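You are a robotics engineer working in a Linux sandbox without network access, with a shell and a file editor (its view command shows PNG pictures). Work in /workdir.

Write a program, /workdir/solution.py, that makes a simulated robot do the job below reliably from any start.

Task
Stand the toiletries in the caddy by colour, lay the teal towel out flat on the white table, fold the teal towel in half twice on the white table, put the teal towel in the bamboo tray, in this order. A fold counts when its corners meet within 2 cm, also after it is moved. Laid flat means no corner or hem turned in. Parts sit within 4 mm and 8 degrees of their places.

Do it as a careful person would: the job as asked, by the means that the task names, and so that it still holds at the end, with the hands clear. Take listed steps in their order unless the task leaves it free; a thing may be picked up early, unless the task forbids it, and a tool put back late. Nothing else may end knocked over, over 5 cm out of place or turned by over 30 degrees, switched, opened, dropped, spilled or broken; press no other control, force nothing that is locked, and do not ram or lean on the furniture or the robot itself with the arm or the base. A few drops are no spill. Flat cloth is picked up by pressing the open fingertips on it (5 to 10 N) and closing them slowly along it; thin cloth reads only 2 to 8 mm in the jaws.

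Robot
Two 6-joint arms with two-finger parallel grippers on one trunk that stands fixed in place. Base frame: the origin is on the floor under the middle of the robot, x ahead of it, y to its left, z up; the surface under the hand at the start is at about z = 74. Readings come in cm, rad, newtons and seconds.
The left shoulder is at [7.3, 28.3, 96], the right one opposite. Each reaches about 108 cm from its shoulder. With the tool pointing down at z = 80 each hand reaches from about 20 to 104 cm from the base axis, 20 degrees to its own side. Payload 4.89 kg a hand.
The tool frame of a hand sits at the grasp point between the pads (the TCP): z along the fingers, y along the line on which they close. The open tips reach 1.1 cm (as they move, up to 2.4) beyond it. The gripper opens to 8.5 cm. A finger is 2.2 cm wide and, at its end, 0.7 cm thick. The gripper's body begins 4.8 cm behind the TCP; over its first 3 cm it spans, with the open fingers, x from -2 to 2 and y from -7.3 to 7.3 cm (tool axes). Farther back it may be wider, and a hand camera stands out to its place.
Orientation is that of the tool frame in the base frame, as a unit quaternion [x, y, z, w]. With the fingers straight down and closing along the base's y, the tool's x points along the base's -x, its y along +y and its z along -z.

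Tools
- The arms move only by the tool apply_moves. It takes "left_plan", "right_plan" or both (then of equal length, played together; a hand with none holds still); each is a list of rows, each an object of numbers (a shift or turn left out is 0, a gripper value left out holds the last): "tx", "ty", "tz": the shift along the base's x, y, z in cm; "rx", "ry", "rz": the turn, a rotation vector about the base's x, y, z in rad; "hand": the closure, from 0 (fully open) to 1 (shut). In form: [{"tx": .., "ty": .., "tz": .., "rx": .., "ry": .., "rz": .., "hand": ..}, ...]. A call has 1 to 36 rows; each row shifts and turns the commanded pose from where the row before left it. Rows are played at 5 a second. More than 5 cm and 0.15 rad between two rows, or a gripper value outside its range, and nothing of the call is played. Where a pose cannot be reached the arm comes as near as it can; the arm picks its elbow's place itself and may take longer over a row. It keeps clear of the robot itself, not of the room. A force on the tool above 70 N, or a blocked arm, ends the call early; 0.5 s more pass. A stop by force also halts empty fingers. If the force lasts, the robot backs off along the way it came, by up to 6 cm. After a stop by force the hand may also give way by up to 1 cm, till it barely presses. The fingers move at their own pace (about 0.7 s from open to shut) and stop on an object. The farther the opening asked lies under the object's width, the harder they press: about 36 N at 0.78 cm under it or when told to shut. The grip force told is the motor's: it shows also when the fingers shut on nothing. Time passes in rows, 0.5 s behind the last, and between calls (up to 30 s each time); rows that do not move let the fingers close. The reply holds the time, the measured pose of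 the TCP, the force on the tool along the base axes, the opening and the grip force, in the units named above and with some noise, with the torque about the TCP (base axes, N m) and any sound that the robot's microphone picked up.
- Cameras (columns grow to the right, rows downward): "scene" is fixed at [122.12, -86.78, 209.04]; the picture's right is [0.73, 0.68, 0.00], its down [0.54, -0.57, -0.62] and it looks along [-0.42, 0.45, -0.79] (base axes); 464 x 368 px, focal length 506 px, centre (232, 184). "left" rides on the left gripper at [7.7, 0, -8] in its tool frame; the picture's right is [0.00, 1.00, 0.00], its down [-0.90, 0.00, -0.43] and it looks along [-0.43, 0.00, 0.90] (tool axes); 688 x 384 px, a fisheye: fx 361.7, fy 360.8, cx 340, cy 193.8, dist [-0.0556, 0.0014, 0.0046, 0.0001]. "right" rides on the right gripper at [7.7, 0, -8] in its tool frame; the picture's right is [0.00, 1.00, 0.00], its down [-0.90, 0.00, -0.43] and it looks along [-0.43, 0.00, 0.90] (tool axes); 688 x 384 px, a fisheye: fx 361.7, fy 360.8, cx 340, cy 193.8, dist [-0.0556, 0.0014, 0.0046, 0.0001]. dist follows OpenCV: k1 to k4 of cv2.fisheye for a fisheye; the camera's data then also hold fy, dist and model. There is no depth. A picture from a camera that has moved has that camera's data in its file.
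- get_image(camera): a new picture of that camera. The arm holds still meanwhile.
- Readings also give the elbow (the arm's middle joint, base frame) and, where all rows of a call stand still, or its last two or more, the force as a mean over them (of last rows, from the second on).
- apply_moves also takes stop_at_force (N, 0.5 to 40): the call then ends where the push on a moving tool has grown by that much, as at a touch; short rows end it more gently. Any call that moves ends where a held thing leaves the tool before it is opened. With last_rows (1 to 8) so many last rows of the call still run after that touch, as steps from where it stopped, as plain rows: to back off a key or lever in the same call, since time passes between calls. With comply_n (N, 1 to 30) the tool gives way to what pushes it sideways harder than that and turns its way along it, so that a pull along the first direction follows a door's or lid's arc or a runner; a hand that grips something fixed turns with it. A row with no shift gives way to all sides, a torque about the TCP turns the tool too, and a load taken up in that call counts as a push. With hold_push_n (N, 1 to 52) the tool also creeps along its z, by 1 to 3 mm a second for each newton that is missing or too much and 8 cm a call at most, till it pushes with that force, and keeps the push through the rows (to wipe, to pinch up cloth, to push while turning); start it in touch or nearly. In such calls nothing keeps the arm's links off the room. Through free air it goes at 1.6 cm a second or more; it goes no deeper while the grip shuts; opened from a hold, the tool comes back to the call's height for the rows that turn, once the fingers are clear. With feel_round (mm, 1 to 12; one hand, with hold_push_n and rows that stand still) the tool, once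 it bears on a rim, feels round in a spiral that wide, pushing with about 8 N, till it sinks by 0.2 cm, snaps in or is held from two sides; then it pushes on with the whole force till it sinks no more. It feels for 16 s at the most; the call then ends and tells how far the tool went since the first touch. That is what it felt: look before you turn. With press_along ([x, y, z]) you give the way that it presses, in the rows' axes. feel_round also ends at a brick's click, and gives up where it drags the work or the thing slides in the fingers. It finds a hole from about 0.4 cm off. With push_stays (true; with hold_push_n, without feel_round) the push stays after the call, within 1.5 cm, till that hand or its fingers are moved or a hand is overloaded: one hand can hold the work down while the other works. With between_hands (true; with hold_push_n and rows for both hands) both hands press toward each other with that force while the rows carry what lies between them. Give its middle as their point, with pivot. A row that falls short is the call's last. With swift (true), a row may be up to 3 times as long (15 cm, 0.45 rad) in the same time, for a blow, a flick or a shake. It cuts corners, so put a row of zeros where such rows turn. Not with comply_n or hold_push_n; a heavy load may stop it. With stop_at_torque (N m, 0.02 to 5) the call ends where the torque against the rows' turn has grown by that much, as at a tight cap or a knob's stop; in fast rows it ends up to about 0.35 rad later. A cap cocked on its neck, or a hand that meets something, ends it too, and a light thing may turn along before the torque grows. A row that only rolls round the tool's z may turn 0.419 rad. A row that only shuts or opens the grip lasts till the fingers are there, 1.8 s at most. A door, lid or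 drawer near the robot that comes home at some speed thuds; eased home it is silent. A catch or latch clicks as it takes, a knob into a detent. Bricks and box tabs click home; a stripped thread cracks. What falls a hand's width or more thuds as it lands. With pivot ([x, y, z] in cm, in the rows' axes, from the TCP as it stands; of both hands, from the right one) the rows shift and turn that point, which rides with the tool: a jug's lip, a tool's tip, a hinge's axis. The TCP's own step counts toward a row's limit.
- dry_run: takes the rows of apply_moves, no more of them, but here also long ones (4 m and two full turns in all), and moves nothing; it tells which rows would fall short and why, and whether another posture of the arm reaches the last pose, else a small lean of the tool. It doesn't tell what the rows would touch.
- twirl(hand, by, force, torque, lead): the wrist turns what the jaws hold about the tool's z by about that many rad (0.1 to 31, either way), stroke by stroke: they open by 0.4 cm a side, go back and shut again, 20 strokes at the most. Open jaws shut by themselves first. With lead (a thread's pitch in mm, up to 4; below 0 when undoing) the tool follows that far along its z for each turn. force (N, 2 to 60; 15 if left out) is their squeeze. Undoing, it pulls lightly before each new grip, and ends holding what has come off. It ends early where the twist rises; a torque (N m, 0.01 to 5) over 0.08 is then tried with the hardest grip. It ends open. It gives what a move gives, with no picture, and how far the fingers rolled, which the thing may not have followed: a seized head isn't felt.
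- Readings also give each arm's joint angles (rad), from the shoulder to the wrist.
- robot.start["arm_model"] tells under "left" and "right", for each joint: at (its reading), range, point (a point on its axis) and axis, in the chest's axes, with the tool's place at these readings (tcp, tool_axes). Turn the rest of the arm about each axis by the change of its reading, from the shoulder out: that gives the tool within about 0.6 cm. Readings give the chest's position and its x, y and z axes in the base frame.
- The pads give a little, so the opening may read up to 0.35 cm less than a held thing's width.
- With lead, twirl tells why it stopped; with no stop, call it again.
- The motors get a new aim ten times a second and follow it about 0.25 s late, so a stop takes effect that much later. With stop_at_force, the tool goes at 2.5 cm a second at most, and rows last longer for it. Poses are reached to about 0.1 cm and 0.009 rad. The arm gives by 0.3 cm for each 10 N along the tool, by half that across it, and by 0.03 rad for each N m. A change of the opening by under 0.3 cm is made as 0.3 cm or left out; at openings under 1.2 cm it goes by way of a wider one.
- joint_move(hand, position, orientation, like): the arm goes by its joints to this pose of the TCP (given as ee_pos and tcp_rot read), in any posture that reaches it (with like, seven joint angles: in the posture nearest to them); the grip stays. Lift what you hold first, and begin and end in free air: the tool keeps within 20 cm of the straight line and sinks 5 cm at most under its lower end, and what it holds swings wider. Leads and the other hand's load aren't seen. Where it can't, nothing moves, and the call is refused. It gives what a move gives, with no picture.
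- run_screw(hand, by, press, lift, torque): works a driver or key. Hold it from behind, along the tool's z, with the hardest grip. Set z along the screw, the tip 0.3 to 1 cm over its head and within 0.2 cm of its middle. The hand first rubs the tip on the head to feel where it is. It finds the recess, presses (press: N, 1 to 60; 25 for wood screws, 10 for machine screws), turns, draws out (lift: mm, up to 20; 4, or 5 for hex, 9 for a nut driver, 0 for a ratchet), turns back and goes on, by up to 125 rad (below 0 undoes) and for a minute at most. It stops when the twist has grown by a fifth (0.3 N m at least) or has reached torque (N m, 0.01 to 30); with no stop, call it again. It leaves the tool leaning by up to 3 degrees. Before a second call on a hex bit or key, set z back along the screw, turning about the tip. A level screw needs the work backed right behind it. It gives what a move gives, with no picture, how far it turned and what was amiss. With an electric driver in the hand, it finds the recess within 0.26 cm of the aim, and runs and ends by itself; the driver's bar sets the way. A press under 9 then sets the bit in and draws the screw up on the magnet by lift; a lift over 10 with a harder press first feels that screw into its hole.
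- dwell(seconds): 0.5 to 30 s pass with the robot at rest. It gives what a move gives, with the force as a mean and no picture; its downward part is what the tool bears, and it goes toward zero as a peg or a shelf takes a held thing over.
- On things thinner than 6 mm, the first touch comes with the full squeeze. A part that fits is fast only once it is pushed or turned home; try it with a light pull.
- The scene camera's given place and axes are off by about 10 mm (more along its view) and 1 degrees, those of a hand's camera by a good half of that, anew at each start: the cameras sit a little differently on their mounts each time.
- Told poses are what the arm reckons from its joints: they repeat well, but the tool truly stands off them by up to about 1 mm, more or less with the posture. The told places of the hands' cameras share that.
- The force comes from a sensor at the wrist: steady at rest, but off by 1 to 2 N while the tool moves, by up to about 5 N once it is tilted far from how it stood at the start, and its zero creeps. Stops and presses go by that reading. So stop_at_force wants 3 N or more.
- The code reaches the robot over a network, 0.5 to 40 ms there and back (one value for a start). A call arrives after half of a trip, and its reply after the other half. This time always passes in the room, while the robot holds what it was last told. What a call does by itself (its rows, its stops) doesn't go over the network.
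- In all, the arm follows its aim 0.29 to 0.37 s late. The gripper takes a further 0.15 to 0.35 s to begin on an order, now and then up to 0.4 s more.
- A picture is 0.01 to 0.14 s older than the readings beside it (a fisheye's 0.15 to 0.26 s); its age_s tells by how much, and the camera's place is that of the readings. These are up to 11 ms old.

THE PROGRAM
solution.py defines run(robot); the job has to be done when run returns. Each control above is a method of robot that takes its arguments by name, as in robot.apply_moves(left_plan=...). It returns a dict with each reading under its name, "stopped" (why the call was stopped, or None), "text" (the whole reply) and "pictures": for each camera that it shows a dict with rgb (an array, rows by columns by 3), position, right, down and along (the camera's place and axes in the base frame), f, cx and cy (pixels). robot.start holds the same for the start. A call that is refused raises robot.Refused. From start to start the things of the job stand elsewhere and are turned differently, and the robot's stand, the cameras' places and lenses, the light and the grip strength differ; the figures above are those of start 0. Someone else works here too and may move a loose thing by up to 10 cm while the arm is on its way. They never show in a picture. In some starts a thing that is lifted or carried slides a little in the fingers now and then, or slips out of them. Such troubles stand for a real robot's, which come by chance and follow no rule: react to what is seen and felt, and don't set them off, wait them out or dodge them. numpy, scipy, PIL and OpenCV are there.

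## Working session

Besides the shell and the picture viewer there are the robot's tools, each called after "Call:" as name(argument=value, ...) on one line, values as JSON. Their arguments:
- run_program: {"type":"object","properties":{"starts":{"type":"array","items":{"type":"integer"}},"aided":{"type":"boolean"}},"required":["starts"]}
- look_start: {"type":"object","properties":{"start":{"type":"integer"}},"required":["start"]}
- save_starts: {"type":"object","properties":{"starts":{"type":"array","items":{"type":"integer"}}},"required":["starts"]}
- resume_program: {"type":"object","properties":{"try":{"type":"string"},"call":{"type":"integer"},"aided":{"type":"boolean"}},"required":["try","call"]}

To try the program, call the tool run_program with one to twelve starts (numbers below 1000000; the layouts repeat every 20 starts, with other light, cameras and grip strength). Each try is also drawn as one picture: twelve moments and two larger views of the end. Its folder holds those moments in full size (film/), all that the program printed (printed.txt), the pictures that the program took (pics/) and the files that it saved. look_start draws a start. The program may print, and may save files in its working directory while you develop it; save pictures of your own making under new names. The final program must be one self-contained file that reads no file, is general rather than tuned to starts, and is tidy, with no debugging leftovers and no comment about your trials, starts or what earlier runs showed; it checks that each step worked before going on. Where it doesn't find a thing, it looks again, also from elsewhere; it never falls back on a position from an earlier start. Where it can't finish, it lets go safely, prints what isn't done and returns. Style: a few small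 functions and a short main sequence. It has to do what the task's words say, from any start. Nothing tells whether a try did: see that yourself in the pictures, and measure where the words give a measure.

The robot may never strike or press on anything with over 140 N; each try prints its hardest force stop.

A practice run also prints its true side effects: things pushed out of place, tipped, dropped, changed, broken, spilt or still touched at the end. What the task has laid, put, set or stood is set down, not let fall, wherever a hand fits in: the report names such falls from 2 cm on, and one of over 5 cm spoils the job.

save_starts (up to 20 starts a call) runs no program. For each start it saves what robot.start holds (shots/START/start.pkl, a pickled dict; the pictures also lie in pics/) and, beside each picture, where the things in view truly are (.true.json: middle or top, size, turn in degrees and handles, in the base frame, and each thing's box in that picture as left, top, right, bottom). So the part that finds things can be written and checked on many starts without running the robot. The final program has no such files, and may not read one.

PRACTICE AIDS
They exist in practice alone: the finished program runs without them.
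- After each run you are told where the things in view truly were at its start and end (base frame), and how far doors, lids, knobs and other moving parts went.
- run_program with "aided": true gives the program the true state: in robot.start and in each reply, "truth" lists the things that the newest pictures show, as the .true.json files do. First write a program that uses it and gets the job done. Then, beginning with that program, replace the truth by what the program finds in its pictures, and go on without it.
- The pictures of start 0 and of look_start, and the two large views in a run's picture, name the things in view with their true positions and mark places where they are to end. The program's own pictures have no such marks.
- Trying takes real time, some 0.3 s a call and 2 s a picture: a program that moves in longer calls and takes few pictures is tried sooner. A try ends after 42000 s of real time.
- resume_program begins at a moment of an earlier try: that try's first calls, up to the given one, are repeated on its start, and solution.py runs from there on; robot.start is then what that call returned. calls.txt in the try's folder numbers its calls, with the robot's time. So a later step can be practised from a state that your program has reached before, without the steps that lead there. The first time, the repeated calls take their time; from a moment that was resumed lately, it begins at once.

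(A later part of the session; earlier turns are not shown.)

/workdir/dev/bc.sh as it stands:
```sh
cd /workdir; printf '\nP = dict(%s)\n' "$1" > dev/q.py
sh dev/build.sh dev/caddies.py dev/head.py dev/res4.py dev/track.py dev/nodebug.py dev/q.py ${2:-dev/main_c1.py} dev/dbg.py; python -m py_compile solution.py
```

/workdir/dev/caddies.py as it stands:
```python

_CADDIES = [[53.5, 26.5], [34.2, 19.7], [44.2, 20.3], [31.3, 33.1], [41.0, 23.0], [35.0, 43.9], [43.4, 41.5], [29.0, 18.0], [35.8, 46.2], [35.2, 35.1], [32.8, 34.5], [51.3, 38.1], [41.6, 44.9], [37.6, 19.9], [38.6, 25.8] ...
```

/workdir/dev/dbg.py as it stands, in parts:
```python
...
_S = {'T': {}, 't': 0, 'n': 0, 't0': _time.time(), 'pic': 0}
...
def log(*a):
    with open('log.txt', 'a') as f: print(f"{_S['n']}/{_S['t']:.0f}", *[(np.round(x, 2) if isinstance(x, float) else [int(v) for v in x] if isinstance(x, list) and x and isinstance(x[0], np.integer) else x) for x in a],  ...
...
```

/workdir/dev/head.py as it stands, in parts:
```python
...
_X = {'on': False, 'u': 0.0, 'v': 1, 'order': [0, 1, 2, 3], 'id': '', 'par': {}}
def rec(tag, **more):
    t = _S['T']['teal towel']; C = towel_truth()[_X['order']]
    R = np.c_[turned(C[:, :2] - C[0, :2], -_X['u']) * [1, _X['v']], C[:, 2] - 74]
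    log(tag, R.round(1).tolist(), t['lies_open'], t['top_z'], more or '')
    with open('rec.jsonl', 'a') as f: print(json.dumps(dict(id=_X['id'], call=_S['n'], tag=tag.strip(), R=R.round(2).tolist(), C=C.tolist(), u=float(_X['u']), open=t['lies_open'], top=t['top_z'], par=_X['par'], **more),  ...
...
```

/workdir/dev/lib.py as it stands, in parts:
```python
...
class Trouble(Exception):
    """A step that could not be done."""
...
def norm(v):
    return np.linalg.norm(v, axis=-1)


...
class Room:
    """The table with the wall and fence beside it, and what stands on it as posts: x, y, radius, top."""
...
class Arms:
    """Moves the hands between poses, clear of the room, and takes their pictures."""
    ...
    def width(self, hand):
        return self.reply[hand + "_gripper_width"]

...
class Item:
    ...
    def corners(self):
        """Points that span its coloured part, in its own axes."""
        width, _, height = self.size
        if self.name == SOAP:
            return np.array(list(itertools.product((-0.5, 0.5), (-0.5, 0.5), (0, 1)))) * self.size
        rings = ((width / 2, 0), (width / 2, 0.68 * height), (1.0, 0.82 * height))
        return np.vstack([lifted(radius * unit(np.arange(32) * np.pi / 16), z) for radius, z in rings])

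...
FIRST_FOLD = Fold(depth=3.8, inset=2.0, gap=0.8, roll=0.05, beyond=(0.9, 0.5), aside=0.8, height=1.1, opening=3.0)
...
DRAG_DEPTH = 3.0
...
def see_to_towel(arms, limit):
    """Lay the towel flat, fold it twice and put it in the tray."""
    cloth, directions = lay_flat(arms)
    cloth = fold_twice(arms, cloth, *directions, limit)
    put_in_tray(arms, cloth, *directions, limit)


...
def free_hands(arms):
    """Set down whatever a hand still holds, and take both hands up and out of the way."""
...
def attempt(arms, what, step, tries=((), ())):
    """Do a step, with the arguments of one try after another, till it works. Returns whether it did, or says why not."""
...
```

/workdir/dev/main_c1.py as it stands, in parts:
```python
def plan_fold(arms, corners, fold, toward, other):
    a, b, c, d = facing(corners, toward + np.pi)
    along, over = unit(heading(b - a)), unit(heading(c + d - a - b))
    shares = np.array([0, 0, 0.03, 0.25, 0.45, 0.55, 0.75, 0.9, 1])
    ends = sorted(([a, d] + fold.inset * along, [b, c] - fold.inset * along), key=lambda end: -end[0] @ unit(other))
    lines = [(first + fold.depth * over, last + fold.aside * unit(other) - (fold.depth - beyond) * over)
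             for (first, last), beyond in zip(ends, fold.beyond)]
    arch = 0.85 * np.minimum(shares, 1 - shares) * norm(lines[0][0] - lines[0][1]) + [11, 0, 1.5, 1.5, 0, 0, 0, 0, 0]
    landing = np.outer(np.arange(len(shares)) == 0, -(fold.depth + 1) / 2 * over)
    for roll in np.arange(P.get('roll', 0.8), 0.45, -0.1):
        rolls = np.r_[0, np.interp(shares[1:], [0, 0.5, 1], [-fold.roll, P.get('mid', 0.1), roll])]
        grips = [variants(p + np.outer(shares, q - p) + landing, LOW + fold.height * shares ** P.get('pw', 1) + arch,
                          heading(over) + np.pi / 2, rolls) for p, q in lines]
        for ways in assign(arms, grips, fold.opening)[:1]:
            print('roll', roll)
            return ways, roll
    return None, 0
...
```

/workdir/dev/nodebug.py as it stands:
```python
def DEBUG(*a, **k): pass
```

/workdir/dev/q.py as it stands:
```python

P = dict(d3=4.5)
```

```bash
cd /workdir && sed '/^def show/,$d' dev/main_c1.py | sed "s/print('roll', roll)/_X['par']['used' + str(3 - len(fold.beyond))] = round(float(roll), 2)/; s/np.arange(P.get('roll', 0.8), 0.45, -0.1)/np.arange(P.get('roll', 0.8) if len(fold.beyond) == 1 else 0.8, 0.45, -0.15)/; s/assign(arms, grips, fold.opening)/assign(arms, grips, fold.opening + 0.6 if len(fold.beyond) == 1 else PINCH)/" > dev/main_c2.py && cat >> dev/main_c2.py <<'EOF'
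def DEBUG(arms, tag, hands, **more):
    if _X['on'] in ('2', '3'):
        arms.robot.get_image(camera=hands[0]); rec(_X['on'] + tag.strip(), w=[arms.width(h) for h in hands], g=[arms.reply[h + '_grip_force'] for h in hands], pose=[arms.pose[h].round(2) for h in hands], **more)
def check_meeting(corners, limit):
    rec(_X['on'] + 'check', seen=norm(corners - corners[:, None]).max(), pts=corners)
    if _X['on'] == '1' and norm(corners - corners[:, None]).max() > 3: raise Trouble('first fold')
def run(robot):
    global FIRST_FOLD, SECOND_FOLD, DRAG_DEPTH
    arms = Arms(robot, Room()); rng = np.random.default_rng()
    if attempt(arms, "the whole job", survey):
        attempt(arms, "standing the toiletries in the caddy", stand_toiletries)
        while _time.time() - _S['t0'] < 7600:
            pick_one = lambda *a: float(rng.choice(a))
            p = _X['par'] = dict(aside=pick_one(0.8, 1.2), inset=pick_one(5, 7, 9), gap=pick_one(1.1, 1.4), roll=pick_one(0.8, 1.1), d2=pick_one(4.2, 4.7, 5.6), d3=pick_one(3.0, 3.6, 3.6, 4.2, 4.2))
            P['roll'] = p['roll']; DRAG_DEPTH = p['d3']; FIRST_FOLD = FIRST_FOLD._replace(aside=p['aside'])
            SECOND_FOLD = SECOND_FOLD._replace(inset=p['inset'], gap=p['gap'], depth=p['d2'], height=1.5 if p['roll'] < 1 else 2.5)
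            try: see_to_towel(arms, 9)
            except (Trouble, robot.Refused) as t: log('TROUBLE', t); free_hands(arms)
    free_hands(arms)
EOF
sh dev/bc.sh "" dev/main_c2.py; sed -n 1,22p dev/main_c2.py | tail -9
```

```text
        grips = [variants(p + np.outer(shares, q - p) + landing, LOW + fold.height * shares ** P.get('pw', 1) + arch,
                          heading(over) + np.pi / 2, rolls) for p, q in lines]
        for ways in assign(arms, grips, fold.opening + 0.6 if len(fold.beyond) == 1 else PINCH)[:1]:
            _X['par']['used' + str(3 - len(fold.beyond))] = round(float(roll), 2)
            return ways, roll
    return None, 0
def DEBUG(arms, tag, hands, **more):
    if _X['on'] in ('2', '3'):
        arms.robot.get_image(camera=hands[0]); rec(_X['on'] + tag.strip(), w=[arms.width(h) for h in hands], g=[arms.reply[h + '_grip_force'] for h in hands], pose=[arms.pose[h].round(2) for h in hands], **more)
```

Call:
run_program(starts=[123,113,117,124,125,126,127,128,129,130,131,132], aided=true)

```text
start 123: the program ran to its end; ended at 2900 s after 1652 calls; force stops 1, the hardest at 70 N; side effects: none; picture: runs/056_start123/film.png
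truly, at the start (base frame, cm): caddy middle [31.3, 33.1, 75.8], turned -94.0 degrees; shampoo miniature middle [39.9, 31.1, 79.0], turned 78.0 degrees; shower gel miniature middle [39.6, 21.0, 78.6], turned -76.0 degrees; lotion miniature middle [44.7, 41.4, 78.4], turned 16.0 degrees; after-sun miniature middle [60.2, 23.8, 78.2], turned -50.0 degrees; wrapped soap middle [46.5, 34.1, 77.3], turned 143.0 degrees; teal towel middle [36.4, -10.7, 76.0], its own corners [[33.3, 0.6, 74.5], [28.5, -8.8, 74.7], [24.1, -21.8, 74.7], [37.1, -2.4, 79.8]], 30% lying open; white table top [55.0, -5.0, 74.0], turned -90.0 degrees; bamboo tray top [40.0, -42.5, 74.5], turned -90.0 degrees; round vase middle [80.0, 40.0, 81.6], turned -90.0 degrees; bamboo tray middle [40.0, -42.5, 75.2], turned -90.0 degrees
truly, at the end (base frame, cm): caddy middle [31.3, 33.1, 75.8], turned -95.0 degrees; shampoo miniature middle [32.1, 43.1, 79.8], turned 138.0 degrees; shower gel miniature middle [31.7, 38.1, 79.4], turned -16.0 degrees; lotion miniature middle [31.4, 33.1, 79.2], turned 73.0 degrees; after-sun miniature middle [31.0, 28.1, 79.0], turned -50.0 degrees; wrapped soap middle [30.5, 23.2, 78.1], turned 86.0 degrees; teal towel middle [39.9, -41.7, 75.7], its own corners [[49.7, -48.1, 76.0], [49.6, -47.8, 76.6], [49.7, -48.2, 74.9], [50.3, -47.6, 75.4]], 26% lying open; white table top [55.0, -5.0, 74.0], turned -90.0 degrees; bamboo tray top [40.0, -42.5, 74.5], turned -90.0 degrees; bamboo tray middle [40.0, -42.5, 75.2], turned -90.0 degrees

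start 113: the program ran to its end; ended at 3134 s after 1727 calls; force stops 2, the hardest at 90 N; side effects: none; picture: runs/056_start113/film.png
truly, at the start (base frame, cm): caddy middle [37.6, 19.9, 75.8], turned 90.0 degrees; shampoo miniature middle [70.8, 22.2, 79.0], turned -5.0 degrees; shower gel miniature middle [54.2, 38.2, 78.6], turned 139.0 degrees; lotion miniature middle [54.2, 13.8, 78.4], turned 4.0 degrees; after-sun miniature middle [28.5, 25.1, 78.2], turned 3.0 degrees; wrapped soap middle [62.9, 14.2, 77.3], turned -7.0 degrees; teal towel middle [41.0, -12.7, 76.1], its own corners [[37.1, -1.3, 74.6], [32.9, -10.7, 74.6], [32.2, -26.5, 74.3], [41.3, -4.1, 80.0]], 27% lying open; white table top [60.0, -10.0, 74.0], turned -90.0 degrees; bamboo tray top [45.0, -47.5, 74.5], turned -90.0 degrees; round vase middle [85.0, 35.0, 81.6], turned -90.0 degrees
truly, at the end (base frame, cm): caddy middle [37.6, 19.9, 75.8], turned 90.0 degrees; shampoo miniature middle [37.6, 10.0, 79.8], turned -7.0 degrees; shower gel miniature middle [37.6, 15.0, 79.4], turned 138.0 degrees; lotion miniature middle [37.5, 20.0, 79.2], turned 4.0 degrees; after-sun miniature middle [37.6, 25.0, 79.0], turned 3.0 degrees; wrapped soap middle [37.5, 29.9, 78.1], turned -90.0 degrees; teal towel middle [57.3, -7.9, 74.8], its own corners [[52.3, 13.4, 74.6], [53.8, 12.9, 76.6], [70.7, -24.2, 74.3], [44.1, -27.4, 74.3]], 66% lying open; white table top [60.0, -10.0, 74.0], turned -90.0 degrees; bamboo tray top [45.0, -47.5, 74.5], turned -90.0 degrees; bamboo tray middle [45.0, -47.5, 75.2], turned -90.0 degrees

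start 117: the program ran to its end; ended at 3244 s after 1767 calls; force stops 0; side effects: none; picture: runs/056_start117/film.png
truly, at the start (base frame, cm): caddy middle [39.9, 25.9, 75.8], turned 76.0 degrees; shampoo miniature middle [62.0, 23.1, 79.0], turned 150.0 degrees; shower gel miniature middle [51.2, 21.9, 78.6], turned 76.0 degrees; lotion miniature middle [57.8, 39.2, 78.4], turned 145.0 degrees; after-sun miniature middle [36.5, 51.5, 78.2], turned 94.0 degrees; wrapped soap middle [69.8, 41.1, 77.3], turned -163.0 degrees; teal towel middle [45.8, -7.4, 76.1], its own corners [[41.9, 4.0, 74.6], [37.6, -5.4, 74.6], [36.6, -21.0, 74.3], [45.8, 1.1, 80.1]], 28% lying open; white table top [60.0, 0.0, 74.0], turned -90.0 degrees; bamboo tray top [45.0, -37.5, 74.5], turned -90.0 degrees; round vase middle [85.0, 45.0, 81.6], turned -90.0 degrees; bamboo tray middle [45.0, -37.5, 75.2], turned -90.0 degrees
truly, at the end (base frame, cm): caddy middle [39.9, 25.9, 75.8], turned 76.0 degrees; shampoo miniature middle [37.4, 16.3, 79.8], turned -150.0 degrees; shower gel miniature middle [38.6, 21.1, 79.4], turned 138.0 degrees; lotion miniature middle [39.8, 25.9, 79.2], turned -169.0 degrees; after-sun miniature middle [41.2, 30.8, 79.0], turned 155.0 degrees; wrapped soap middle [42.3, 35.7, 78.1], turned -104.0 degrees; teal towel middle [44.5, -36.6, 75.7], its own corners [[53.8, -29.3, 74.8], [53.8, -29.5, 75.4], [53.9, -29.1, 75.9], [53.5, -29.8, 76.9]], 26% lying open; white table top [60.0, 0.0, 74.0], turned -90.0 degrees; bamboo tray top [45.0, -37.5, 74.5], turned -90.0 degrees; bamboo tray middle [45.0, -37.5, 75.2], turned -90.0 degrees

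start 124: the program ran to its end; ended at 2908 s after 1622 calls; force stops 0; side effects: none; picture: runs/056_start124/film.png
truly, at the start (base frame, cm): caddy middle [41.0, 23.0, 75.8], turned -84.0 degrees; shampoo miniature middle [50.6, 24.9, 79.0], turned 84.0 degrees; shower gel miniature middle [69.5, 36.3, 78.6], turned -133.0 degrees; lotion miniature middle [51.5, 35.2, 78.4], turned -39.0 degrees; after-sun miniature middle [59.5, 21.6, 78.2], turned -32.0 degrees; wrapped soap middle [51.9, 12.2, 77.3], turned -174.0 degrees; teal towel middle [47.0, -18.6, 76.1], its own corners [[42.8, -7.1, 74.6], [38.8, -16.7, 74.7], [35.0, -29.1, 74.3], [47.4, -10.4, 80.0]], 28% lying open; white table top [65.0, -10.0, 74.0], turned -90.0 degrees; bamboo tray top [50.0, -47.5, 74.5], turned -90.0 degrees; round vase middle [90.0, 35.0, 81.6], turned -90.0 degrees; bamboo tray middle [50.0, -47.5, 75.2], turned -90.0 degrees
truly, at the end (base frame, cm): caddy middle [41.0, 23.0, 75.8], turned -84.0 degrees; shampoo miniature middle [40.0, 33.0, 79.8], turned 84.0 degrees; shower gel miniature middle [40.4, 28.0, 79.4], turned -48.0 degrees; lotion miniature middle [40.9, 23.0, 79.2], turned -39.0 degrees; after-sun miniature middle [41.4, 18.1, 79.0], turned -77.0 degrees; wrapped soap middle [41.9, 13.1, 78.1], turned -84.0 degrees; teal towel middle [50.1, -46.8, 75.7], its own corners [[60.0, -53.5, 75.3], [59.8, -53.3, 74.8], [59.9, -52.4, 77.1], [60.9, -52.7, 76.0]], 26% lying open; white table top [65.0, -10.0, 74.0], turned -90.0 degrees; bamboo tray top [50.0, -47.5, 74.5], turned -90.0 degrees; bamboo tray middle [50.0, -47.5, 75.2], turned -90.0 degrees

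start 125: the program ran to its end; ended at 2782 s after 1488 calls; force stops 0; side effects: none; picture: runs/056_start125/film.png
truly, at the start (base frame, cm): caddy middle [35.0, 43.9, 75.8], turned 94.0 degrees; shampoo miniature middle [67.6, 22.5, 79.0], turned 2.0 degrees; shower gel miniature middle [46.1, 42.3, 78.6], turned 76.0 degrees; lotion miniature middle [68.8, 33.3, 78.4], turned 47.0 degrees; after-sun miniature middle [34.2, 21.8, 78.2], turned -118.0 degrees; wrapped soap middle [50.1, 28.1, 77.3], turned -76.0 degrees; teal towel middle [42.5, 1.6, 76.1], its own corners [[38.6, 12.2, 74.6], [34.6, 2.1, 74.4], [31.9, -9.2, 74.7], [44.8, 8.0, 78.4]], 28% lying open; white table top [60.0, 0.0, 74.0], turned -90.0 degrees; bamboo tray top [45.0, -37.5, 74.5], turned -90.0 degrees
truly, at the end (base frame, cm): caddy middle [35.0, 43.9, 75.8], turned 94.0 degrees; shampoo miniature middle [35.7, 33.8, 79.8], turned 1.0 degrees; shower gel miniature middle [35.3, 38.9, 79.4], turned 76.0 degrees; lotion miniature middle [35.0, 43.8, 79.2], turned 46.0 degrees; after-sun miniature middle [34.7, 48.9, 79.0], turned -117.0 degrees; wrapped soap middle [34.4, 53.8, 78.1], turned -86.0 degrees; teal towel middle [46.0, -36.3, 75.7], its own corners [[56.7, -29.8, 75.5], [54.8, -30.3, 76.8], [54.8, -29.2, 74.8], [56.4, -29.8, 75.0]], 26% lying open; white table top [60.0, 0.0, 74.0], turned -90.0 degrees; bamboo tray top [45.0, -37.5, 74.5], turned -90.0 degrees; bamboo tray middle [45.0, -37.5, 75.2], turned -90.0 degrees

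start 126: the program ran to its end; ended at 4023 s after 1855 calls; force stops 0; side effects: none; picture: runs/056_start126/film.png
truly, at the start (base frame, cm): caddy middle [43.4, 41.5, 75.8], turned -6.0 degrees; shampoo miniature middle [71.9, 42.3, 79.0], turned -62.0 degrees; shower gel miniature middle [57.1, 26.4, 78.6], turned 105.0 degrees; lotion miniature middle [35.6, 30.7, 78.4], turned -48.0 degrees; after-sun miniature middle [76.3, 34.6, 78.2], turned -32.0 degrees; wrapped soap middle [63.1, 17.7, 77.3], turned 137.0 degrees; teal towel middle [46.4, -9.3, 76.2], its own corners [[40.9, 0.5, 74.6], [38.8, -10.2, 74.5], [37.9, -21.4, 74.6], [47.3, -2.7, 79.8]], 26% lying open; white table top [60.0, 0.0, 74.0], turned -90.0 degrees; bamboo tray top [45.0, -37.5, 74.5], turned -90.0 degrees; round vase middle [85.0, 45.0, 81.6], turned -90.0 degrees; bamboo tray middle [45.0, -37.5, 75.2], turned -90.0 degrees
truly, at the end (base frame, cm): caddy middle [43.4, 41.5, 75.8], turned -6.0 degrees; shampoo miniature middle [33.4, 42.6, 79.8], turned 58.0 degrees; shower gel miniature middle [38.5, 42.1, 79.4], turned 104.0 degrees; lotion miniature middle [43.4, 41.6, 79.2], turned -48.0 degrees; after-sun miniature middle [48.3, 40.9, 79.0], turned -62.0 degrees; wrapped soap middle [53.4, 40.4, 78.1], turned 173.0 degrees; teal towel middle [47.0, 5.8, 74.3], its own corners [[67.7, -7.9, 74.3], [67.8, 19.5, 74.6], [26.8, 19.9, 74.4], [25.9, -7.6, 74.3]], 100% lying open; white table top [60.0, 0.0, 74.0], turned -90.0 degrees; bamboo tray top [45.0, -37.5, 74.5], turned -90.0 degrees; bamboo tray middle [45.0, -37.5, 75.2], turned -90.0 degrees

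start 127: the program ran to its end; ended at 3191 s after 1662 calls; force stops 0; side effects: none; picture: runs/056_start127/film.png
truly, at the start (base frame, cm): caddy middle [29.0, 18.0, 75.8], turned -79.0 degrees; shampoo miniature middle [42.7, 16.0, 79.0], turned -145.0 degrees; shower gel miniature middle [60.9, 14.6, 78.6], turned 176.0 degrees; lotion miniature middle [54.1, 32.6, 78.4], turned -131.0 degrees; after-sun miniature middle [45.1, 48.3, 78.2], turned -141.0 degrees; wrapped soap middle [67.1, 38.8, 77.3], turned -115.0 degrees; teal towel middle [42.8, -8.0, 76.1], its own corners [[38.9, 2.6, 74.6], [35.0, -7.4, 74.5], [31.5, -17.1, 74.5], [41.9, 0.3, 80.9]], 27% lying open; white table top [55.0, -5.0, 74.0], turned -90.0 degrees; bamboo tray top [40.0, -42.5, 74.5], turned -90.0 degrees; round vase middle [80.0, 40.0, 81.6], turned -90.0 degrees
truly, at the end (base frame, cm): caddy middle [29.0, 18.0, 75.8], turned -79.0 degrees; shampoo miniature middle [27.0, 27.7, 79.8], turned -150.0 degrees; shower gel miniature middle [28.0, 22.9, 79.4], turned 176.0 degrees; lotion miniature middle [29.0, 18.0, 79.2], turned -131.0 degrees; after-sun miniature middle [30.0, 13.2, 79.0], turned 171.0 degrees; wrapped soap middle [30.8, 8.3, 78.1], turned -79.0 degrees; teal towel middle [46.3, -2.3, 74.8], its own corners [[58.6, -19.5, 74.3], [31.4, -21.2, 74.3], [42.3, 18.2, 76.4], [43.5, 17.7, 74.3]], 65% lying open; white table top [55.0, -5.0, 74.0], turned -90.0 degrees; bamboo tray top [40.0, -42.5, 74.5], turned -90.0 degrees; bamboo tray middle [40.0, -42.5, 75.2], turned -90.0 degrees

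start 128: the program ran to its end; ended at 3040 s after 1583 calls; force stops 0; side effects: none; picture: runs/056_start128/film.png
truly, at the start (base frame, cm): caddy middle [35.8, 46.2, 75.8], turned 89.0 degrees; shampoo miniature middle [56.0, 31.4, 79.0], turned -55.0 degrees; shower gel miniature middle [67.6, 38.9, 78.6], turned 170.0 degrees; lotion miniature middle [56.3, 41.3, 78.4], turned 75.0 degrees; after-sun miniature middle [56.5, 21.2, 78.2], turned 27.0 degrees; wrapped soap middle [62.9, 25.0, 77.3], turned 135.0 degrees; teal towel middle [43.8, -6.0, 75.9], its own corners [[42.8, 5.7, 74.6], [36.5, -2.3, 74.8], [29.6, -15.5, 74.4], [46.7, 2.1, 79.3]], 30% lying open; white table top [60.0, 0.0, 74.0], turned -90.0 degrees; bamboo tray top [45.0, -37.5, 74.5], turned -90.0 degrees; round vase middle [85.0, 45.0, 81.6], turned -90.0 degrees
truly, at the end (base frame, cm): caddy middle [35.8, 46.2, 75.8], turned 89.0 degrees; shampoo miniature middle [35.6, 36.2, 79.8], turned -55.0 degrees; shower gel miniature middle [35.7, 41.1, 79.4], turned -130.0 degrees; lotion miniature middle [35.9, 46.1, 79.2], turned 135.0 degrees; after-sun miniature middle [36.0, 51.2, 79.0], turned 27.0 degrees; wrapped soap middle [36.1, 56.1, 78.1], turned -91.0 degrees; teal towel middle [45.4, -36.5, 75.7], its own corners [[53.9, -28.6, 76.2], [55.4, -28.9, 75.5], [55.2, -30.4, 75.4], [54.5, -29.3, 74.8]], 27% lying open; white table top [60.0, 0.0, 74.0], turned -90.0 degrees; bamboo tray top [45.0, -37.5, 74.5], turned -90.0 degrees; bamboo tray middle [45.0, -37.5, 75.2], turned -90.0 degrees

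start 129: the program ran to its end; ended at 2780 s after 1486 calls; force stops 0; side effects: none; picture: runs/056_start129/film.png
truly, at the start (base frame, cm): caddy middle [35.2, 35.1, 75.8], turned 106.0 degrees; shampoo miniature middle [63.5, 26.8, 79.0], turned -115.0 degrees; shower gel miniature middle [47.3, 28.2, 78.6], turned -176.0 degrees; lotion miniature middle [65.3, 3.9, 78.4], turned -140.0 degrees; after-sun miniature middle [42.8, 18.2, 78.2], turned -154.0 degrees; wrapped soap middle [63.3, 33.5, 77.3], turned -149.0 degrees; teal towel middle [46.4, -16.4, 76.1], its own corners [[43.0, -6.1, 74.5], [38.8, -16.0, 74.4], [35.8, -27.0, 74.7], [47.7, -9.1, 79.5]], 27% lying open; white table top [60.0, -10.0, 74.0], turned -90.0 degrees; bamboo tray top [45.0, -47.5, 74.5], turned -90.0 degrees; round vase middle [85.0, 35.0, 81.6], turned -90.0 degrees
truly, at the end (base frame, cm): caddy middle [35.2, 35.1, 75.8], turned 106.0 degrees; shampoo miniature middle [38.1, 25.5, 79.8], turned -115.0 degrees; shower gel miniature middle [36.6, 30.4, 79.4], turned -176.0 degrees; lotion miniature middle [35.3, 35.0, 79.2], turned -140.0 degrees; after-sun miniature middle [33.9, 39.9, 79.0], turned -154.0 degrees; wrapped soap middle [32.4, 44.7, 78.1], turned -73.0 degrees; teal towel middle [46.3, -47.3, 75.7], its own corners [[57.3, -53.0, 75.4], [56.1, -53.6, 74.8], [55.4, -53.6, 76.7], [56.7, -53.6, 75.7]], 26% lying open; white table top [60.0, -10.0, 74.0], turned -90.0 degrees; bamboo tray top [45.0, -47.5, 74.5], turned -90.0 degrees; bamboo tray middle [45.0, -47.5, 75.2], turned -90.0 degrees

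start 130: the program ran to its end; ended at 3526 s after 1940 calls; force stops 0; side effects: none; picture: runs/056_start130/film.png
truly, at the start (base frame, cm): caddy middle [32.8, 34.5, 75.8], turned -57.0 degrees; shampoo miniature middle [49.3, 25.9, 79.0], turned 122.0 degrees; shower gel miniature middle [60.5, 50.1, 78.6], turned 114.0 degrees; lotion miniature middle [60.3, 26.2, 78.4], turned 161.0 degrees; after-sun miniature middle [45.9, 46.9, 78.2], turned -12.0 degrees; wrapped soap middle [51.9, 41.5, 77.3], turned 118.0 degrees; teal towel middle [41.7, -12.1, 76.2], its own corners [[33.9, -3.4, 74.5], [34.6, -14.9, 74.3], [37.7, -26.2, 76.3], [36.6, -3.6, 78.3]], 28% lying open; white table top [55.0, 0.0, 74.0], turned -90.0 degrees; bamboo tray top [40.0, -37.5, 74.5], turned -90.0 degrees; round vase middle [80.0, 45.0, 81.6], turned -90.0 degrees
truly, at the end (base frame, cm): caddy middle [32.8, 34.5, 75.8], turned -57.0 degrees; shampoo miniature middle [27.3, 42.8, 79.8], turned 122.0 degrees; shower gel miniature middle [30.0, 38.8, 79.4], turned 115.0 degrees; lotion miniature middle [32.7, 34.5, 79.2], turned 161.0 degrees; after-sun miniature middle [35.5, 30.4, 79.0], turned -12.0 degrees; wrapped soap middle [38.2, 26.2, 78.1], turned 123.0 degrees; teal towel middle [39.5, -36.7, 75.8], its own corners [[49.8, -42.2, 75.5], [49.6, -42.8, 75.0], [49.6, -43.0, 76.8], [49.8, -42.6, 76.0]], 26% lying open; white table top [55.0, 0.0, 74.0], turned -90.0 degrees; bamboo tray top [40.0, -37.5, 74.5], turned -90.0 degrees; bamboo tray middle [40.0, -37.5, 75.2], turned -90.0 degrees

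start 131: the program ran to its end; ended at 2665 s after 1427 calls; force stops 0; side effects: none; picture: runs/056_start131/film.png
truly, at the start (base frame, cm): caddy middle [51.3, 38.1, 75.8], turned -1.0 degrees; shampoo miniature middle [61.9, 16.0, 79.0], turned -43.0 degrees; shower gel miniature middle [37.5, 20.9, 78.6], turned 82.0 degrees; lotion miniature middle [48.3, 48.9, 78.4], turned -52.0 degrees; after-sun miniature middle [76.3, 20.7, 78.2], turned -132.0 degrees; wrapped soap middle [80.5, 28.3, 77.3], turned 108.0 degrees; teal towel middle [49.0, -15.5, 76.2], its own corners [[43.5, -5.3, 74.5], [41.3, -16.5, 74.4], [41.2, -29.1, 74.6], [47.7, -8.2, 76.8]], 28% lying open; white table top [65.0, -5.0, 74.0], turned -90.0 degrees; bamboo tray top [50.0, -42.5, 74.5], turned -90.0 degrees; bamboo tray middle [50.0, -42.5, 75.2], turned -90.0 degrees; round vase middle [90.0, 40.0, 81.6], turned -90.0 degrees
truly, at the end (base frame, cm): caddy middle [51.3, 38.1, 75.8], turned -1.0 degrees; shampoo miniature middle [41.3, 38.3, 79.8], turned -37.0 degrees; shower gel miniature middle [46.3, 38.2, 79.4], turned 82.0 degrees; lotion miniature middle [51.4, 38.1, 79.2], turned -82.0 degrees; after-sun miniature middle [56.3, 38.0, 79.0], turned -132.0 degrees; wrapped soap middle [61.3, 37.8, 78.1], turned 178.0 degrees; teal towel middle [50.5, -42.5, 75.6], its own corners [[60.7, -48.8, 75.2], [60.1, -49.3, 74.8], [59.4, -48.8, 76.8], [60.9, -48.9, 75.9]], 26% lying open; white table top [65.0, -5.0, 74.0], turned -90.0 degrees; bamboo tray top [50.0, -42.5, 74.5], turned -90.0 degrees; bamboo tray middle [50.0, -42.5, 75.2], turned -90.0 degrees

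start 132: the program ran to its end; ended at 2913 s after 1563 calls; force stops 0; side effects: none; picture: runs/056_start132/film.png
truly, at the start (base frame, cm): caddy middle [41.6, 44.9, 75.8], turned -94.0 degrees; shampoo miniature middle [56.9, 37.8, 79.0], turned -107.0 degrees; shower gel miniature middle [69.2, 25.2, 78.6], turned -72.0 degrees; lotion miniature middle [43.2, 24.3, 78.4], turned 14.0 degrees; after-sun miniature middle [73.5, 46.3, 78.2], turned -161.0 degrees; wrapped soap middle [71.0, 18.6, 77.3], turned -175.0 degrees; teal towel middle [47.2, -4.0, 76.2], its own corners [[43.4, 6.6, 74.6], [39.3, -4.0, 74.4], [37.2, -15.6, 74.6], [48.4, 4.4, 78.3]], 28% lying open; white table top [65.0, 0.0, 74.0], turned -90.0 degrees; bamboo tray top [50.0, -37.5, 74.5], turned -90.0 degrees; round vase middle [90.0, 45.0, 81.6], turned -90.0 degrees
truly, at the end (base frame, cm): caddy middle [41.6, 44.9, 75.8], turned -94.0 degrees; shampoo miniature middle [42.3, 54.8, 79.8], turned -32.0 degrees; shower gel miniature middle [41.9, 49.8, 79.4], turned -12.0 degrees; lotion miniature middle [41.6, 44.8, 79.2], turned 73.0 degrees; after-sun miniature middle [41.2, 39.8, 79.0], turned -161.0 degrees; wrapped soap middle [40.9, 34.9, 78.1], turned -94.0 degrees; teal towel middle [50.1, -37.5, 75.7], its own corners [[59.4, -43.9, 77.4], [60.7, -43.8, 75.9], [60.1, -44.0, 75.4], [59.7, -44.4, 74.8]], 27% lying open; white table top [65.0, 0.0, 74.0], turned -90.0 degrees; bamboo tray top [50.0, -37.5, 74.5], turned -90.0 degrees; bamboo tray middle [50.0, -37.5, 75.2], turned -90.0 degrees
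```

```bash
cd /workdir && cp dev/solution_final1.py solution.py && ls runs | grep 056 && cat dev/main_c2.py && cat src/h_fold.py src/i_main.py
```

```text
056_start113
056_start117
056_start123
056_start124
056_start125
056_start126
056_start127
056_start128
056_start129
056_start130
056_start131
056_start132


def plan_fold(arms, corners, fold, toward, other):
    a, b, c, d = facing(corners, toward + np.pi)
    along, over = unit(heading(b - a)), unit(heading(c + d - a - b))
    shares = np.array([0, 0, 0.03, 0.25, 0.45, 0.55, 0.75, 0.9, 1])
    ends = sorted(([a, d] + fold.inset * along, [b, c] - fold.inset * along), key=lambda end: -end[0] @ unit(other))
    lines = [(first + fold.depth * over, last + fold.aside * unit(other) - (fold.depth - beyond) * over)
             for (first, last), beyond in zip(ends, fold.beyond)]
    arch = 0.85 * np.minimum(shares, 1 - shares) * norm(lines[0][0] - lines[0][1]) + [11, 0, 1.5, 1.5, 0, 0, 0, 0, 0]
    landing = np.outer(np.arange(len(shares)) == 0, -(fold.depth + 1) / 2 * over)
    for roll in np.arange(P.get('roll', 0.8) if len(fold.beyond) == 1 else 0.8, 0.45, -0.15):
        rolls = np.r_[0, np.interp(shares[1:], [0, 0.5, 1], [-fold.roll, P.get('mid', 0.1), roll])]
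        grips = [variants(p + np.outer(shares, q - p) + landing, LOW + fold.height * shares ** P.get('pw', 1) + arch,
                          heading(over) + np.pi / 2, rolls) for p, q in lines]
        for ways in assign(arms, grips, fold.opening + 0.6 if len(fold.beyond) == 1 else PINCH)[:1]:
            _X['par']['used' + str(3 - len(fold.beyond))] = round(float(roll), 2)
            return ways, roll
    return None, 0
def DEBUG(arms, tag, hands, **more):
    if _X['on'] in ('2', '3'):
        arms.robot.get_image(camera=hands[0]); rec(_X['on'] + tag.strip(), w=[arms.width(h) for h in hands], g=[arms.reply[h + '_grip_force'] for h in hands], pose=[arms.pose[h].round(2) for h in hands], **more)
def check_meeting(corners, limit):
    rec(_X['on'] + 'check', seen=norm(corners - corners[:, None]).max(), pts=corners)
    if _X['on'] == '1' and norm(corners - corners[:, None]).max() > 3: raise Trouble('first fold')
def run(robot):
    global FIRST_FOLD, SECOND_FOLD, DRAG_DEPTH
    arms = Arms(robot, Room()); rng = np.random.default_rng()
    if attempt(arms, "the whole job", survey):
        attempt(arms, "standing the toiletries in the caddy", stand_toiletries)
        while _time.time() - _S['t0'] < 7600:
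            pick_one = lambda *a: float(rng.choice(a))
            p = _X['par'] = dict(aside=pick_one(0.8, 1.2), inset=pick_one(5, 7, 9), gap=pick_one(1.1, 1.4), roll=pick_one(0.8, 1.1), d2=pick_one(4.2, 4.7, 5.6), d3=pick_one(3.0, 3.6, 3.6, 4.2, 4.2))
            P['roll'] = p['roll']; DRAG_DEPTH = p['d3']; FIRST_FOLD = FIRST_FOLD._replace(aside=p['aside'])
            SECOND_FOLD = SECOND_FOLD._replace(inset=p['inset'], gap=p['gap'], depth=p['d2'], height=1.5 if p['roll'] < 1 else 2.5)
            try: see_to_towel(arms, 9)
            except (Trouble, robot.Refused) as t: log('TROUBLE', t); free_hands(arms)
    free_hands(arms)


# ---------------------------------------------------------------- folding the towel

# How deep an edge is held, how far from its ends, with what gap and roll; how far beyond the other edge each hand
# aims it and how far aside, for the layers shift as they bend; how high it is let go, and with what opening.
Fold = collections.namedtuple("Fold", "depth inset gap roll beyond aside height opening")
FIRST_FOLD = Fold(depth=3.8, inset=2.0, gap=0.8, roll=0.05, beyond=(0.9, 0.5), aside=0.8, height=1.1, opening=3.0)
SECOND_FOLD = Fold(depth=4.7, inset=5.0, gap=1.1, roll=0.25, beyond=(1.8,), aside=0.0, height=1.5, opening=3.6)
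DRAG_DEPTH = 3.0
Q = {}  #D


def halved(corners, toward):
    """The corners of a box once it is folded in half this way."""
    a, b, c, d = facing(corners, toward)
    return np.array([a, b, (b + c) / 2, (a + d) / 2])


def plan_fold(arms, corners, fold, toward, other):
    """Ways for the hands that lay an edge over on the opposite one, which lies toward, or None; and their last roll.

    Each begins over the edge and goes on where the hand has shut. The other fold is made toward other.
    """
    a, b, c, d = facing(corners, toward + np.pi)
    along, over = unit(heading(b - a)), unit(heading(c + d - a - b))
    shares = np.array([0, 0, 0.03, 0.25, 0.45, 0.55, 0.75, 0.9, 1])
    ends = sorted(([a, d] + fold.inset * along, [b, c] - fold.inset * along), key=lambda end: -end[0] @ unit(other))
    lines = [(first + fold.depth * over, last + fold.aside * unit(other) - (fold.depth - beyond) * over)
             for (first, last), beyond in zip(ends, fold.beyond)]
    arch = 0.85 * np.minimum(shares, 1 - shares) * norm(lines[0][0] - lines[0][1]) + [11, 0, 1.5, 1.5, 0, 0, 0, 0, 0]
    landing = np.outer(np.arange(len(shares)) == 0, -(fold.depth + 1) / 2 * over)
    for roll in (0.8, 0.65, 0.5):
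        rolls = np.r_[0, np.interp(shares[1:], [0, 0.5, 1], [-fold.roll, 0.1, roll])]
        grips = [variants(p + np.outer(shares, q - p) + landing, LOW + fold.height * shares + arch,
                          heading(over) + np.pi / 2, rolls) for p, q in lines]
        for ways in assign(arms, grips, PINCH)[:1]:
            return ways, roll
    return None, 0


def curves(start, angle, end, last_angle):
    """Smooth lines from a place and direction to another, as rows of x, y and direction; short and gentle ones first."""
    t, found = np.linspace(0, 1, 25)[:, None], []
    for lead, trail in itertools.product((5, 12, 22, 35), repeat=2):
        points = np.array([start, start + lead * unit(angle), end - trail * unit(last_angle), end])[:, None]
        for _ in range(2):
            points = (1 - t) * points[:-1] + t * points[1:]
        found.append(lifted((1 - t) * points[0] + t * points[1], np.unwrap(heading(points[1] - points[0]))))
    steps = np.diff(found, axis=1)
    return np.array(found)[np.argsort((norm(steps[..., :2]) + 150 * steps[..., 2] ** 2 / norm(steps[..., :2])).sum(1))]


def plan_drag(arms, corners, ahead):
    """The right hand's way that draws the folded towel, by its end that lies ahead, into the tray; or None.

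    It begins over that end. The towel trails the hand round to the tray's far end and over its rim.
    """
    room, (a, b, c, d) = arms.room, facing(corners, ahead)
    ahead, length, inward = heading(a + b - c - d), norm(a + b - c - d) / 2, wrap(room.tray[2], np.pi) + np.pi
    trail, rim = 0.7 * length - DRAG_DEPTH, room.tray[:2] - TRAY_SIZE[0] / 2 * unit(inward)
    onward = np.array([1, 0.5 * length + 10, 0.5 * length + 19])
    for curve in curves(0.15 * (a + b) + 0.35 * (c + d), ahead, rim - (3 + 0.7 * length) * unit(inward), inward):
        xy = curve[:, :2] + trail * unit(curve[:, 2])
        edges = np.array([p + side * norm(a - b) / 2 * unit(curve[:, 2] + np.pi / 2) for p in (curve[:, :2], xy) for side in (1, -1)])
        xy = np.vstack([xy[0] + (DRAG_DEPTH + 1) / 2 * unit(ahead), xy[0], xy, xy[-1] + np.outer(onward, unit(inward))])
        heights = TABLE_Z + np.r_[12, 0.9, [3] * len(curve), 5.5, 5.5, 2.2]
        ways = variants(xy, heights, ahead + np.pi / 2, np.r_[0, [SCOOP_ROLL] * (len(xy) - 3), 0.1, -0.15])
        ways[..., 3] += np.pad(curve[:, 2] - curve[0, 2], (2, 3), "edge")
        if room.free_gap(edges).min() > 0 and np.abs(np.diff(curve[:, 2])).max() < 0.8:
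            for choice in assign(arms, [ways[np.abs(ways[:, 0, 4]) < 0.2]], PINCH, [RIGHT])[:1]:
                return choice
    return None


def plan_folds(arms, corners):
    """The directions of the two folds, across the short side first, that leave the hands the most room; or None."""
    long, best = heading(np.diff(corners, axis=0)[sides(corners)[:2].argmax()]), (0, None)
    for first, second in itertools.product((long + np.pi / 2, long - np.pi / 2), (long, long + np.pi)):
        half = halved(corners, first)
        ease = plan_fold(arms, corners, FIRST_FOLD, first, second)[1] * plan_fold(arms, half, SECOND_FOLD, second, first)[1]
        if ease > best[0] and (ways := plan_drag(arms, halved(half, second), second + np.pi)):
            ease -= 0.02 * np.abs(np.diff(ways[RIGHT][:, 3])).sum()
            best = max(best, (ease, (first, second)), key=lambda plan: plan[0])
    return best[1]


def take_edge(arms, cloth, plan, depth, gap):
    """Scoop the towel up where the ways from plan(corners) begin, looking again if it was moved. Returns the ways."""
    for _ in range(3):
        ways = plan(cloth.box())
        if ways and scoop(arms, cloth, {hand: way[1] for hand, way in ways.items()}, depth, gap):
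            DEBUG(arms, "pinched", list(ways), ways=[w[[0, 1, -1]].round(2) for w in ways.values()], who=list(ways))  #D
            return ways
        cloth = see_towel(arms)
    raise Trouble("the hands cannot get at the towel's edge")


def fold_in_half(arms, cloth, fold, toward, other):
    """Lay one half of the towel over on the other."""
    TRACK(3 - len(fold.beyond), cloth.middle, toward, other, box=cloth.box())  #D
    ways = take_edge(arms, cloth, lambda corners: plan_fold(arms, corners, fold, toward, other)[0], fold.depth, fold.gap)
    arms.move({hand: way[2:] for hand, way in ways.items()}, step=1.6)
    DEBUG(arms, "down", list(ways))  #D
    release(arms, list(ways), fold.opening, 0.3 * UP)


def draw_to_tray(arms, cloth, ahead):
    """Draw the folded towel into the tray by its closed end, which lies ahead. Returns how far that turned it."""
    room = arms.room
    tray = find_tray(room, [arms.inspect(RIGHT, lifted(room.tray[:2], TABLE_Z), 42)])
    room.tray = room.tray if tray is None else tray
    TRACK(3, cloth.middle, 0, 0, tray=room.tray)  #D
    way = take_edge(arms, cloth, lambda corners: plan_drag(arms, corners, ahead), DRAG_DEPTH, 0)[RIGHT]
    TRACK(4, cloth.middle, way[-1, 3] - way[0, 3], 0)  #D
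    if not arms.move({RIGHT: way[2:-3]}, step=2.0, persist=False):
        DEBUG(arms, "runin", [RIGHT], turn=np.abs(np.diff(way[:, 3])).sum())  #D
        arms.move({RIGHT: way[-3:]}, step=1.5, persist=False)
    DEBUG(arms, "down", [RIGHT])  #D
    release(arms, [RIGHT], 3.4)
    return arms.pose[RIGHT][3] - way[0, 3]


# ---------------------------------------------------------------- checking the folds

def hem_ends(shade):
    """For each cell, how sharply the brightness falls from row to row, all along a line that ends there."""
    wide, narrow = (ndimage.gaussian_filter(shade, (blur, 3), (1, 0)) for blur in (8, 1.5))
    lines = (cv2.line(np.zeros((31, 101)), (50, 15), (0, row), 1) for row in range(3, 28, 2))
    fall = np.minimum(wide - narrow, 0.04)
    return np.max([cv2.filter2D(fall, -1, line / line.sum(), borderType=cv2.BORDER_CONSTANT) for line in lines], 0)


def layer_corners(view, corner, axes, z):
    """At this corner of the folded towel: the top layer's own corner, and those that stick out farthest."""
    cells = grid([-10, -10], [2, 2], 0.06)
    points = lifted(corner + cells @ axes, z)
    teal = cv2.morphologyEx(view.sample(view.colour("teal"), points), cv2.MORPH_CLOSE, np.ones((7, 7)))
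    cloth = ndimage.binary_opening(teal > 0.5, np.ones((3, 3)))
    if cloth.mean() < 0.2:
        raise Trouble("the towel's corner is not to be seen")
    shade = np.log(view.sample(view.value, points) + 0.05)
    shade = teal * shade + (1 - teal) * (np.median(shade[cloth]) - 0.6)
    ends = np.minimum(hem_ends(shade), hem_ends(shade.T).T) * ndimage.minimum_filter(view.sample(view.clear, points), 25)
    top = cells.reshape(-1, 2)[np.argmax((ends > 0.027) + ends - 0.01 * cells.sum(-1))]
    outermost = cells[cloth][np.argmax(cells[cloth] @ unit(np.array([0.35, 0.8, 1.2])).T, 0)]
    return corner + np.vstack([top, outermost]) @ axes


def see_corners(arms, cloth, toward, other):
    """Look from right above at the towel's corner that lies these two ways. Returns the layers' corners there."""
    corners = cloth.box()
    k = np.argmax(corners @ (unit(toward) + unit(other)))
    hand, idle = BOTH if corners[k, 1] > 3 else BOTH[::-1]
    z = 2 * cloth.z - arms.room.ground(cloth.middle) - 0.3
    arms.travel({idle: ASIDE[idle]})
    view = arms.inspect(hand, lifted(corners[k], z), 24, floor=TABLE_Z + 7)
    KEEP(arms, view, hand, cloth, k)  #D
    return layer_corners(view, corners[k], unit(heading(corners[k] - corners[[k - 1, k - 3]])), z)


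def see_folded(arms, size):
    """The towel, if it now fills a box of this size."""
    cloth = see_towel(arms)
    DONE(cloth)  #D
    log("   SIZE", sides(cloth.box()), round(cloth.area))  #D
    if np.abs(np.sort(sides(cloth.box())) - np.repeat(size, 2) - 0.6).max() > 1.8 or cloth.area < 0.9 * size.prod():
        raise Trouble("the towel does not lie neatly folded")
    return cloth


def check_meeting(corners, limit):
    log("   CHECK", norm(corners - corners[:, None]).max())  #D
    if norm(corners - corners[:, None]).max() > limit:
        raise Trouble("the towel's corners do not meet")


# ---------------------------------------------------------------- the job

MEETING_LIMITS = np.linspace(1.3, 2.0, 8)   # try by try, how far apart the corners that show may lie


def lay_flat(arms):
    """Spread the towel till it lies flat with room to fold it. Returns it and the directions of the two folds."""
    arms.room.posts.pop("towel", None)
    let_go_at = np.zeros((0, 2))
    for tries in range(20):
        cloth = see_towel(arms)
        corners, least = cloth.rectangle(), np.repeat(TOWEL, 2) - (1.0 if tries < 4 else 1.8)
        SEEN(cloth, tries)  #D
        if tries and corners is not None and (np.sort(sides(corners)) > least).all():
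            if directions := plan_folds(arms, cloth.box()):
                return cloth, directions
        let_go_at = spread(arms, cloth, let_go_at, tries)
    raise Trouble("the towel would not lie flat")


def fold_twice(arms, cloth, first, second, limit):
    """Fold the flat towel these two ways, and see that its corners meet within limit. Returns it."""
    fold_in_half(arms, cloth, FIRST_FOLD, first, second)
    cloth = see_folded(arms, TOWEL / [2, 1])
    for end in (second + np.pi, second):
        lower = see_corners(arms, cloth, first, end)
        check_meeting(lower, MEETING_LIMITS[-1] + 0.1)
    fold_in_half(arms, cloth, SECOND_FOLD, second, first)
    cloth = see_folded(arms, TOWEL / 2)
    lowest = lower - FIRST_FOLD.aside / 2 * unit(second)
    check_meeting(np.vstack([lowest, lower, see_corners(arms, cloth, first, second)]), limit + 0.4)
    return cloth


def put_in_tray(arms, cloth, first, second, limit):
    """Take the towel, folded these two ways, into the tray, and see that its corners still meet within limit."""
    for _ in range(3):
        first, second = draw_to_tray(arms, cloth, second + np.pi) + np.array([first, second])
        cloth = see_folded(arms, TOWEL / 2)
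        if in_box(cloth.outline, arms.room.tray, TRAY_SIZE).all():
            return check_meeting(see_corners(arms, cloth, first, second), limit)
    raise Trouble("the towel would not go into the tray")


def see_to_towel(arms, limit):
    """Lay the towel flat, fold it twice and put it in the tray."""
    cloth, directions = lay_flat(arms)
    cloth = fold_twice(arms, cloth, *directions, limit)
    put_in_tray(arms, cloth, *directions, limit)


def check_toiletries(arms):
    """Look whether each toiletry still stands in its place, and put back any that does not."""
    for name in SIZES:
        if not seen_seated(arms, name):
            remember(arms.room, name, None)
    stand_toiletries(arms)


def free_hands(arms):
    """Set down whatever a hand still holds, and take both hands up and out of the way."""
    with contextlib.suppress(Trouble, arms.robot.Refused):
        arms.note(arms.robot.dwell(seconds=0.5), BOTH)
        for hand in BOTH:
            if arms.reply[hand + "_grip_force"] > 5:
                arms.move({hand: [at_height(arms.pose[hand], LOW)]}, step=0.4, stop_at_force=4)
                release(arms, [hand], 5.5)
        arms.travel(ASIDE)


def attempt(arms, what, step, tries=((), ())):
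    """Do a step, with the arguments of one try after another, till it works. Returns whether it did, or says why not."""
    for arguments in tries:
        try:
            step(arms, *arguments)
            return True
        except (Trouble, arms.robot.Refused) as trouble:
            log("TROUBLE", what, trouble)  #D
            reason = trouble
            free_hands(arms)
    print(f"Not done: {what}, as {reason}.")
    return False


def run(robot):
    arms = Arms(robot, Room())
    if attempt(arms, "the whole job", survey):
        stood = attempt(arms, "standing the toiletries in the caddy", stand_toiletries)
        attempt(arms, "folding the towel and putting it in the tray", see_to_towel, zip(MEETING_LIMITS))
        if stood:
            attempt(arms, "keeping the toiletries in the caddy", check_toiletries)
    free_hands(arms)
```

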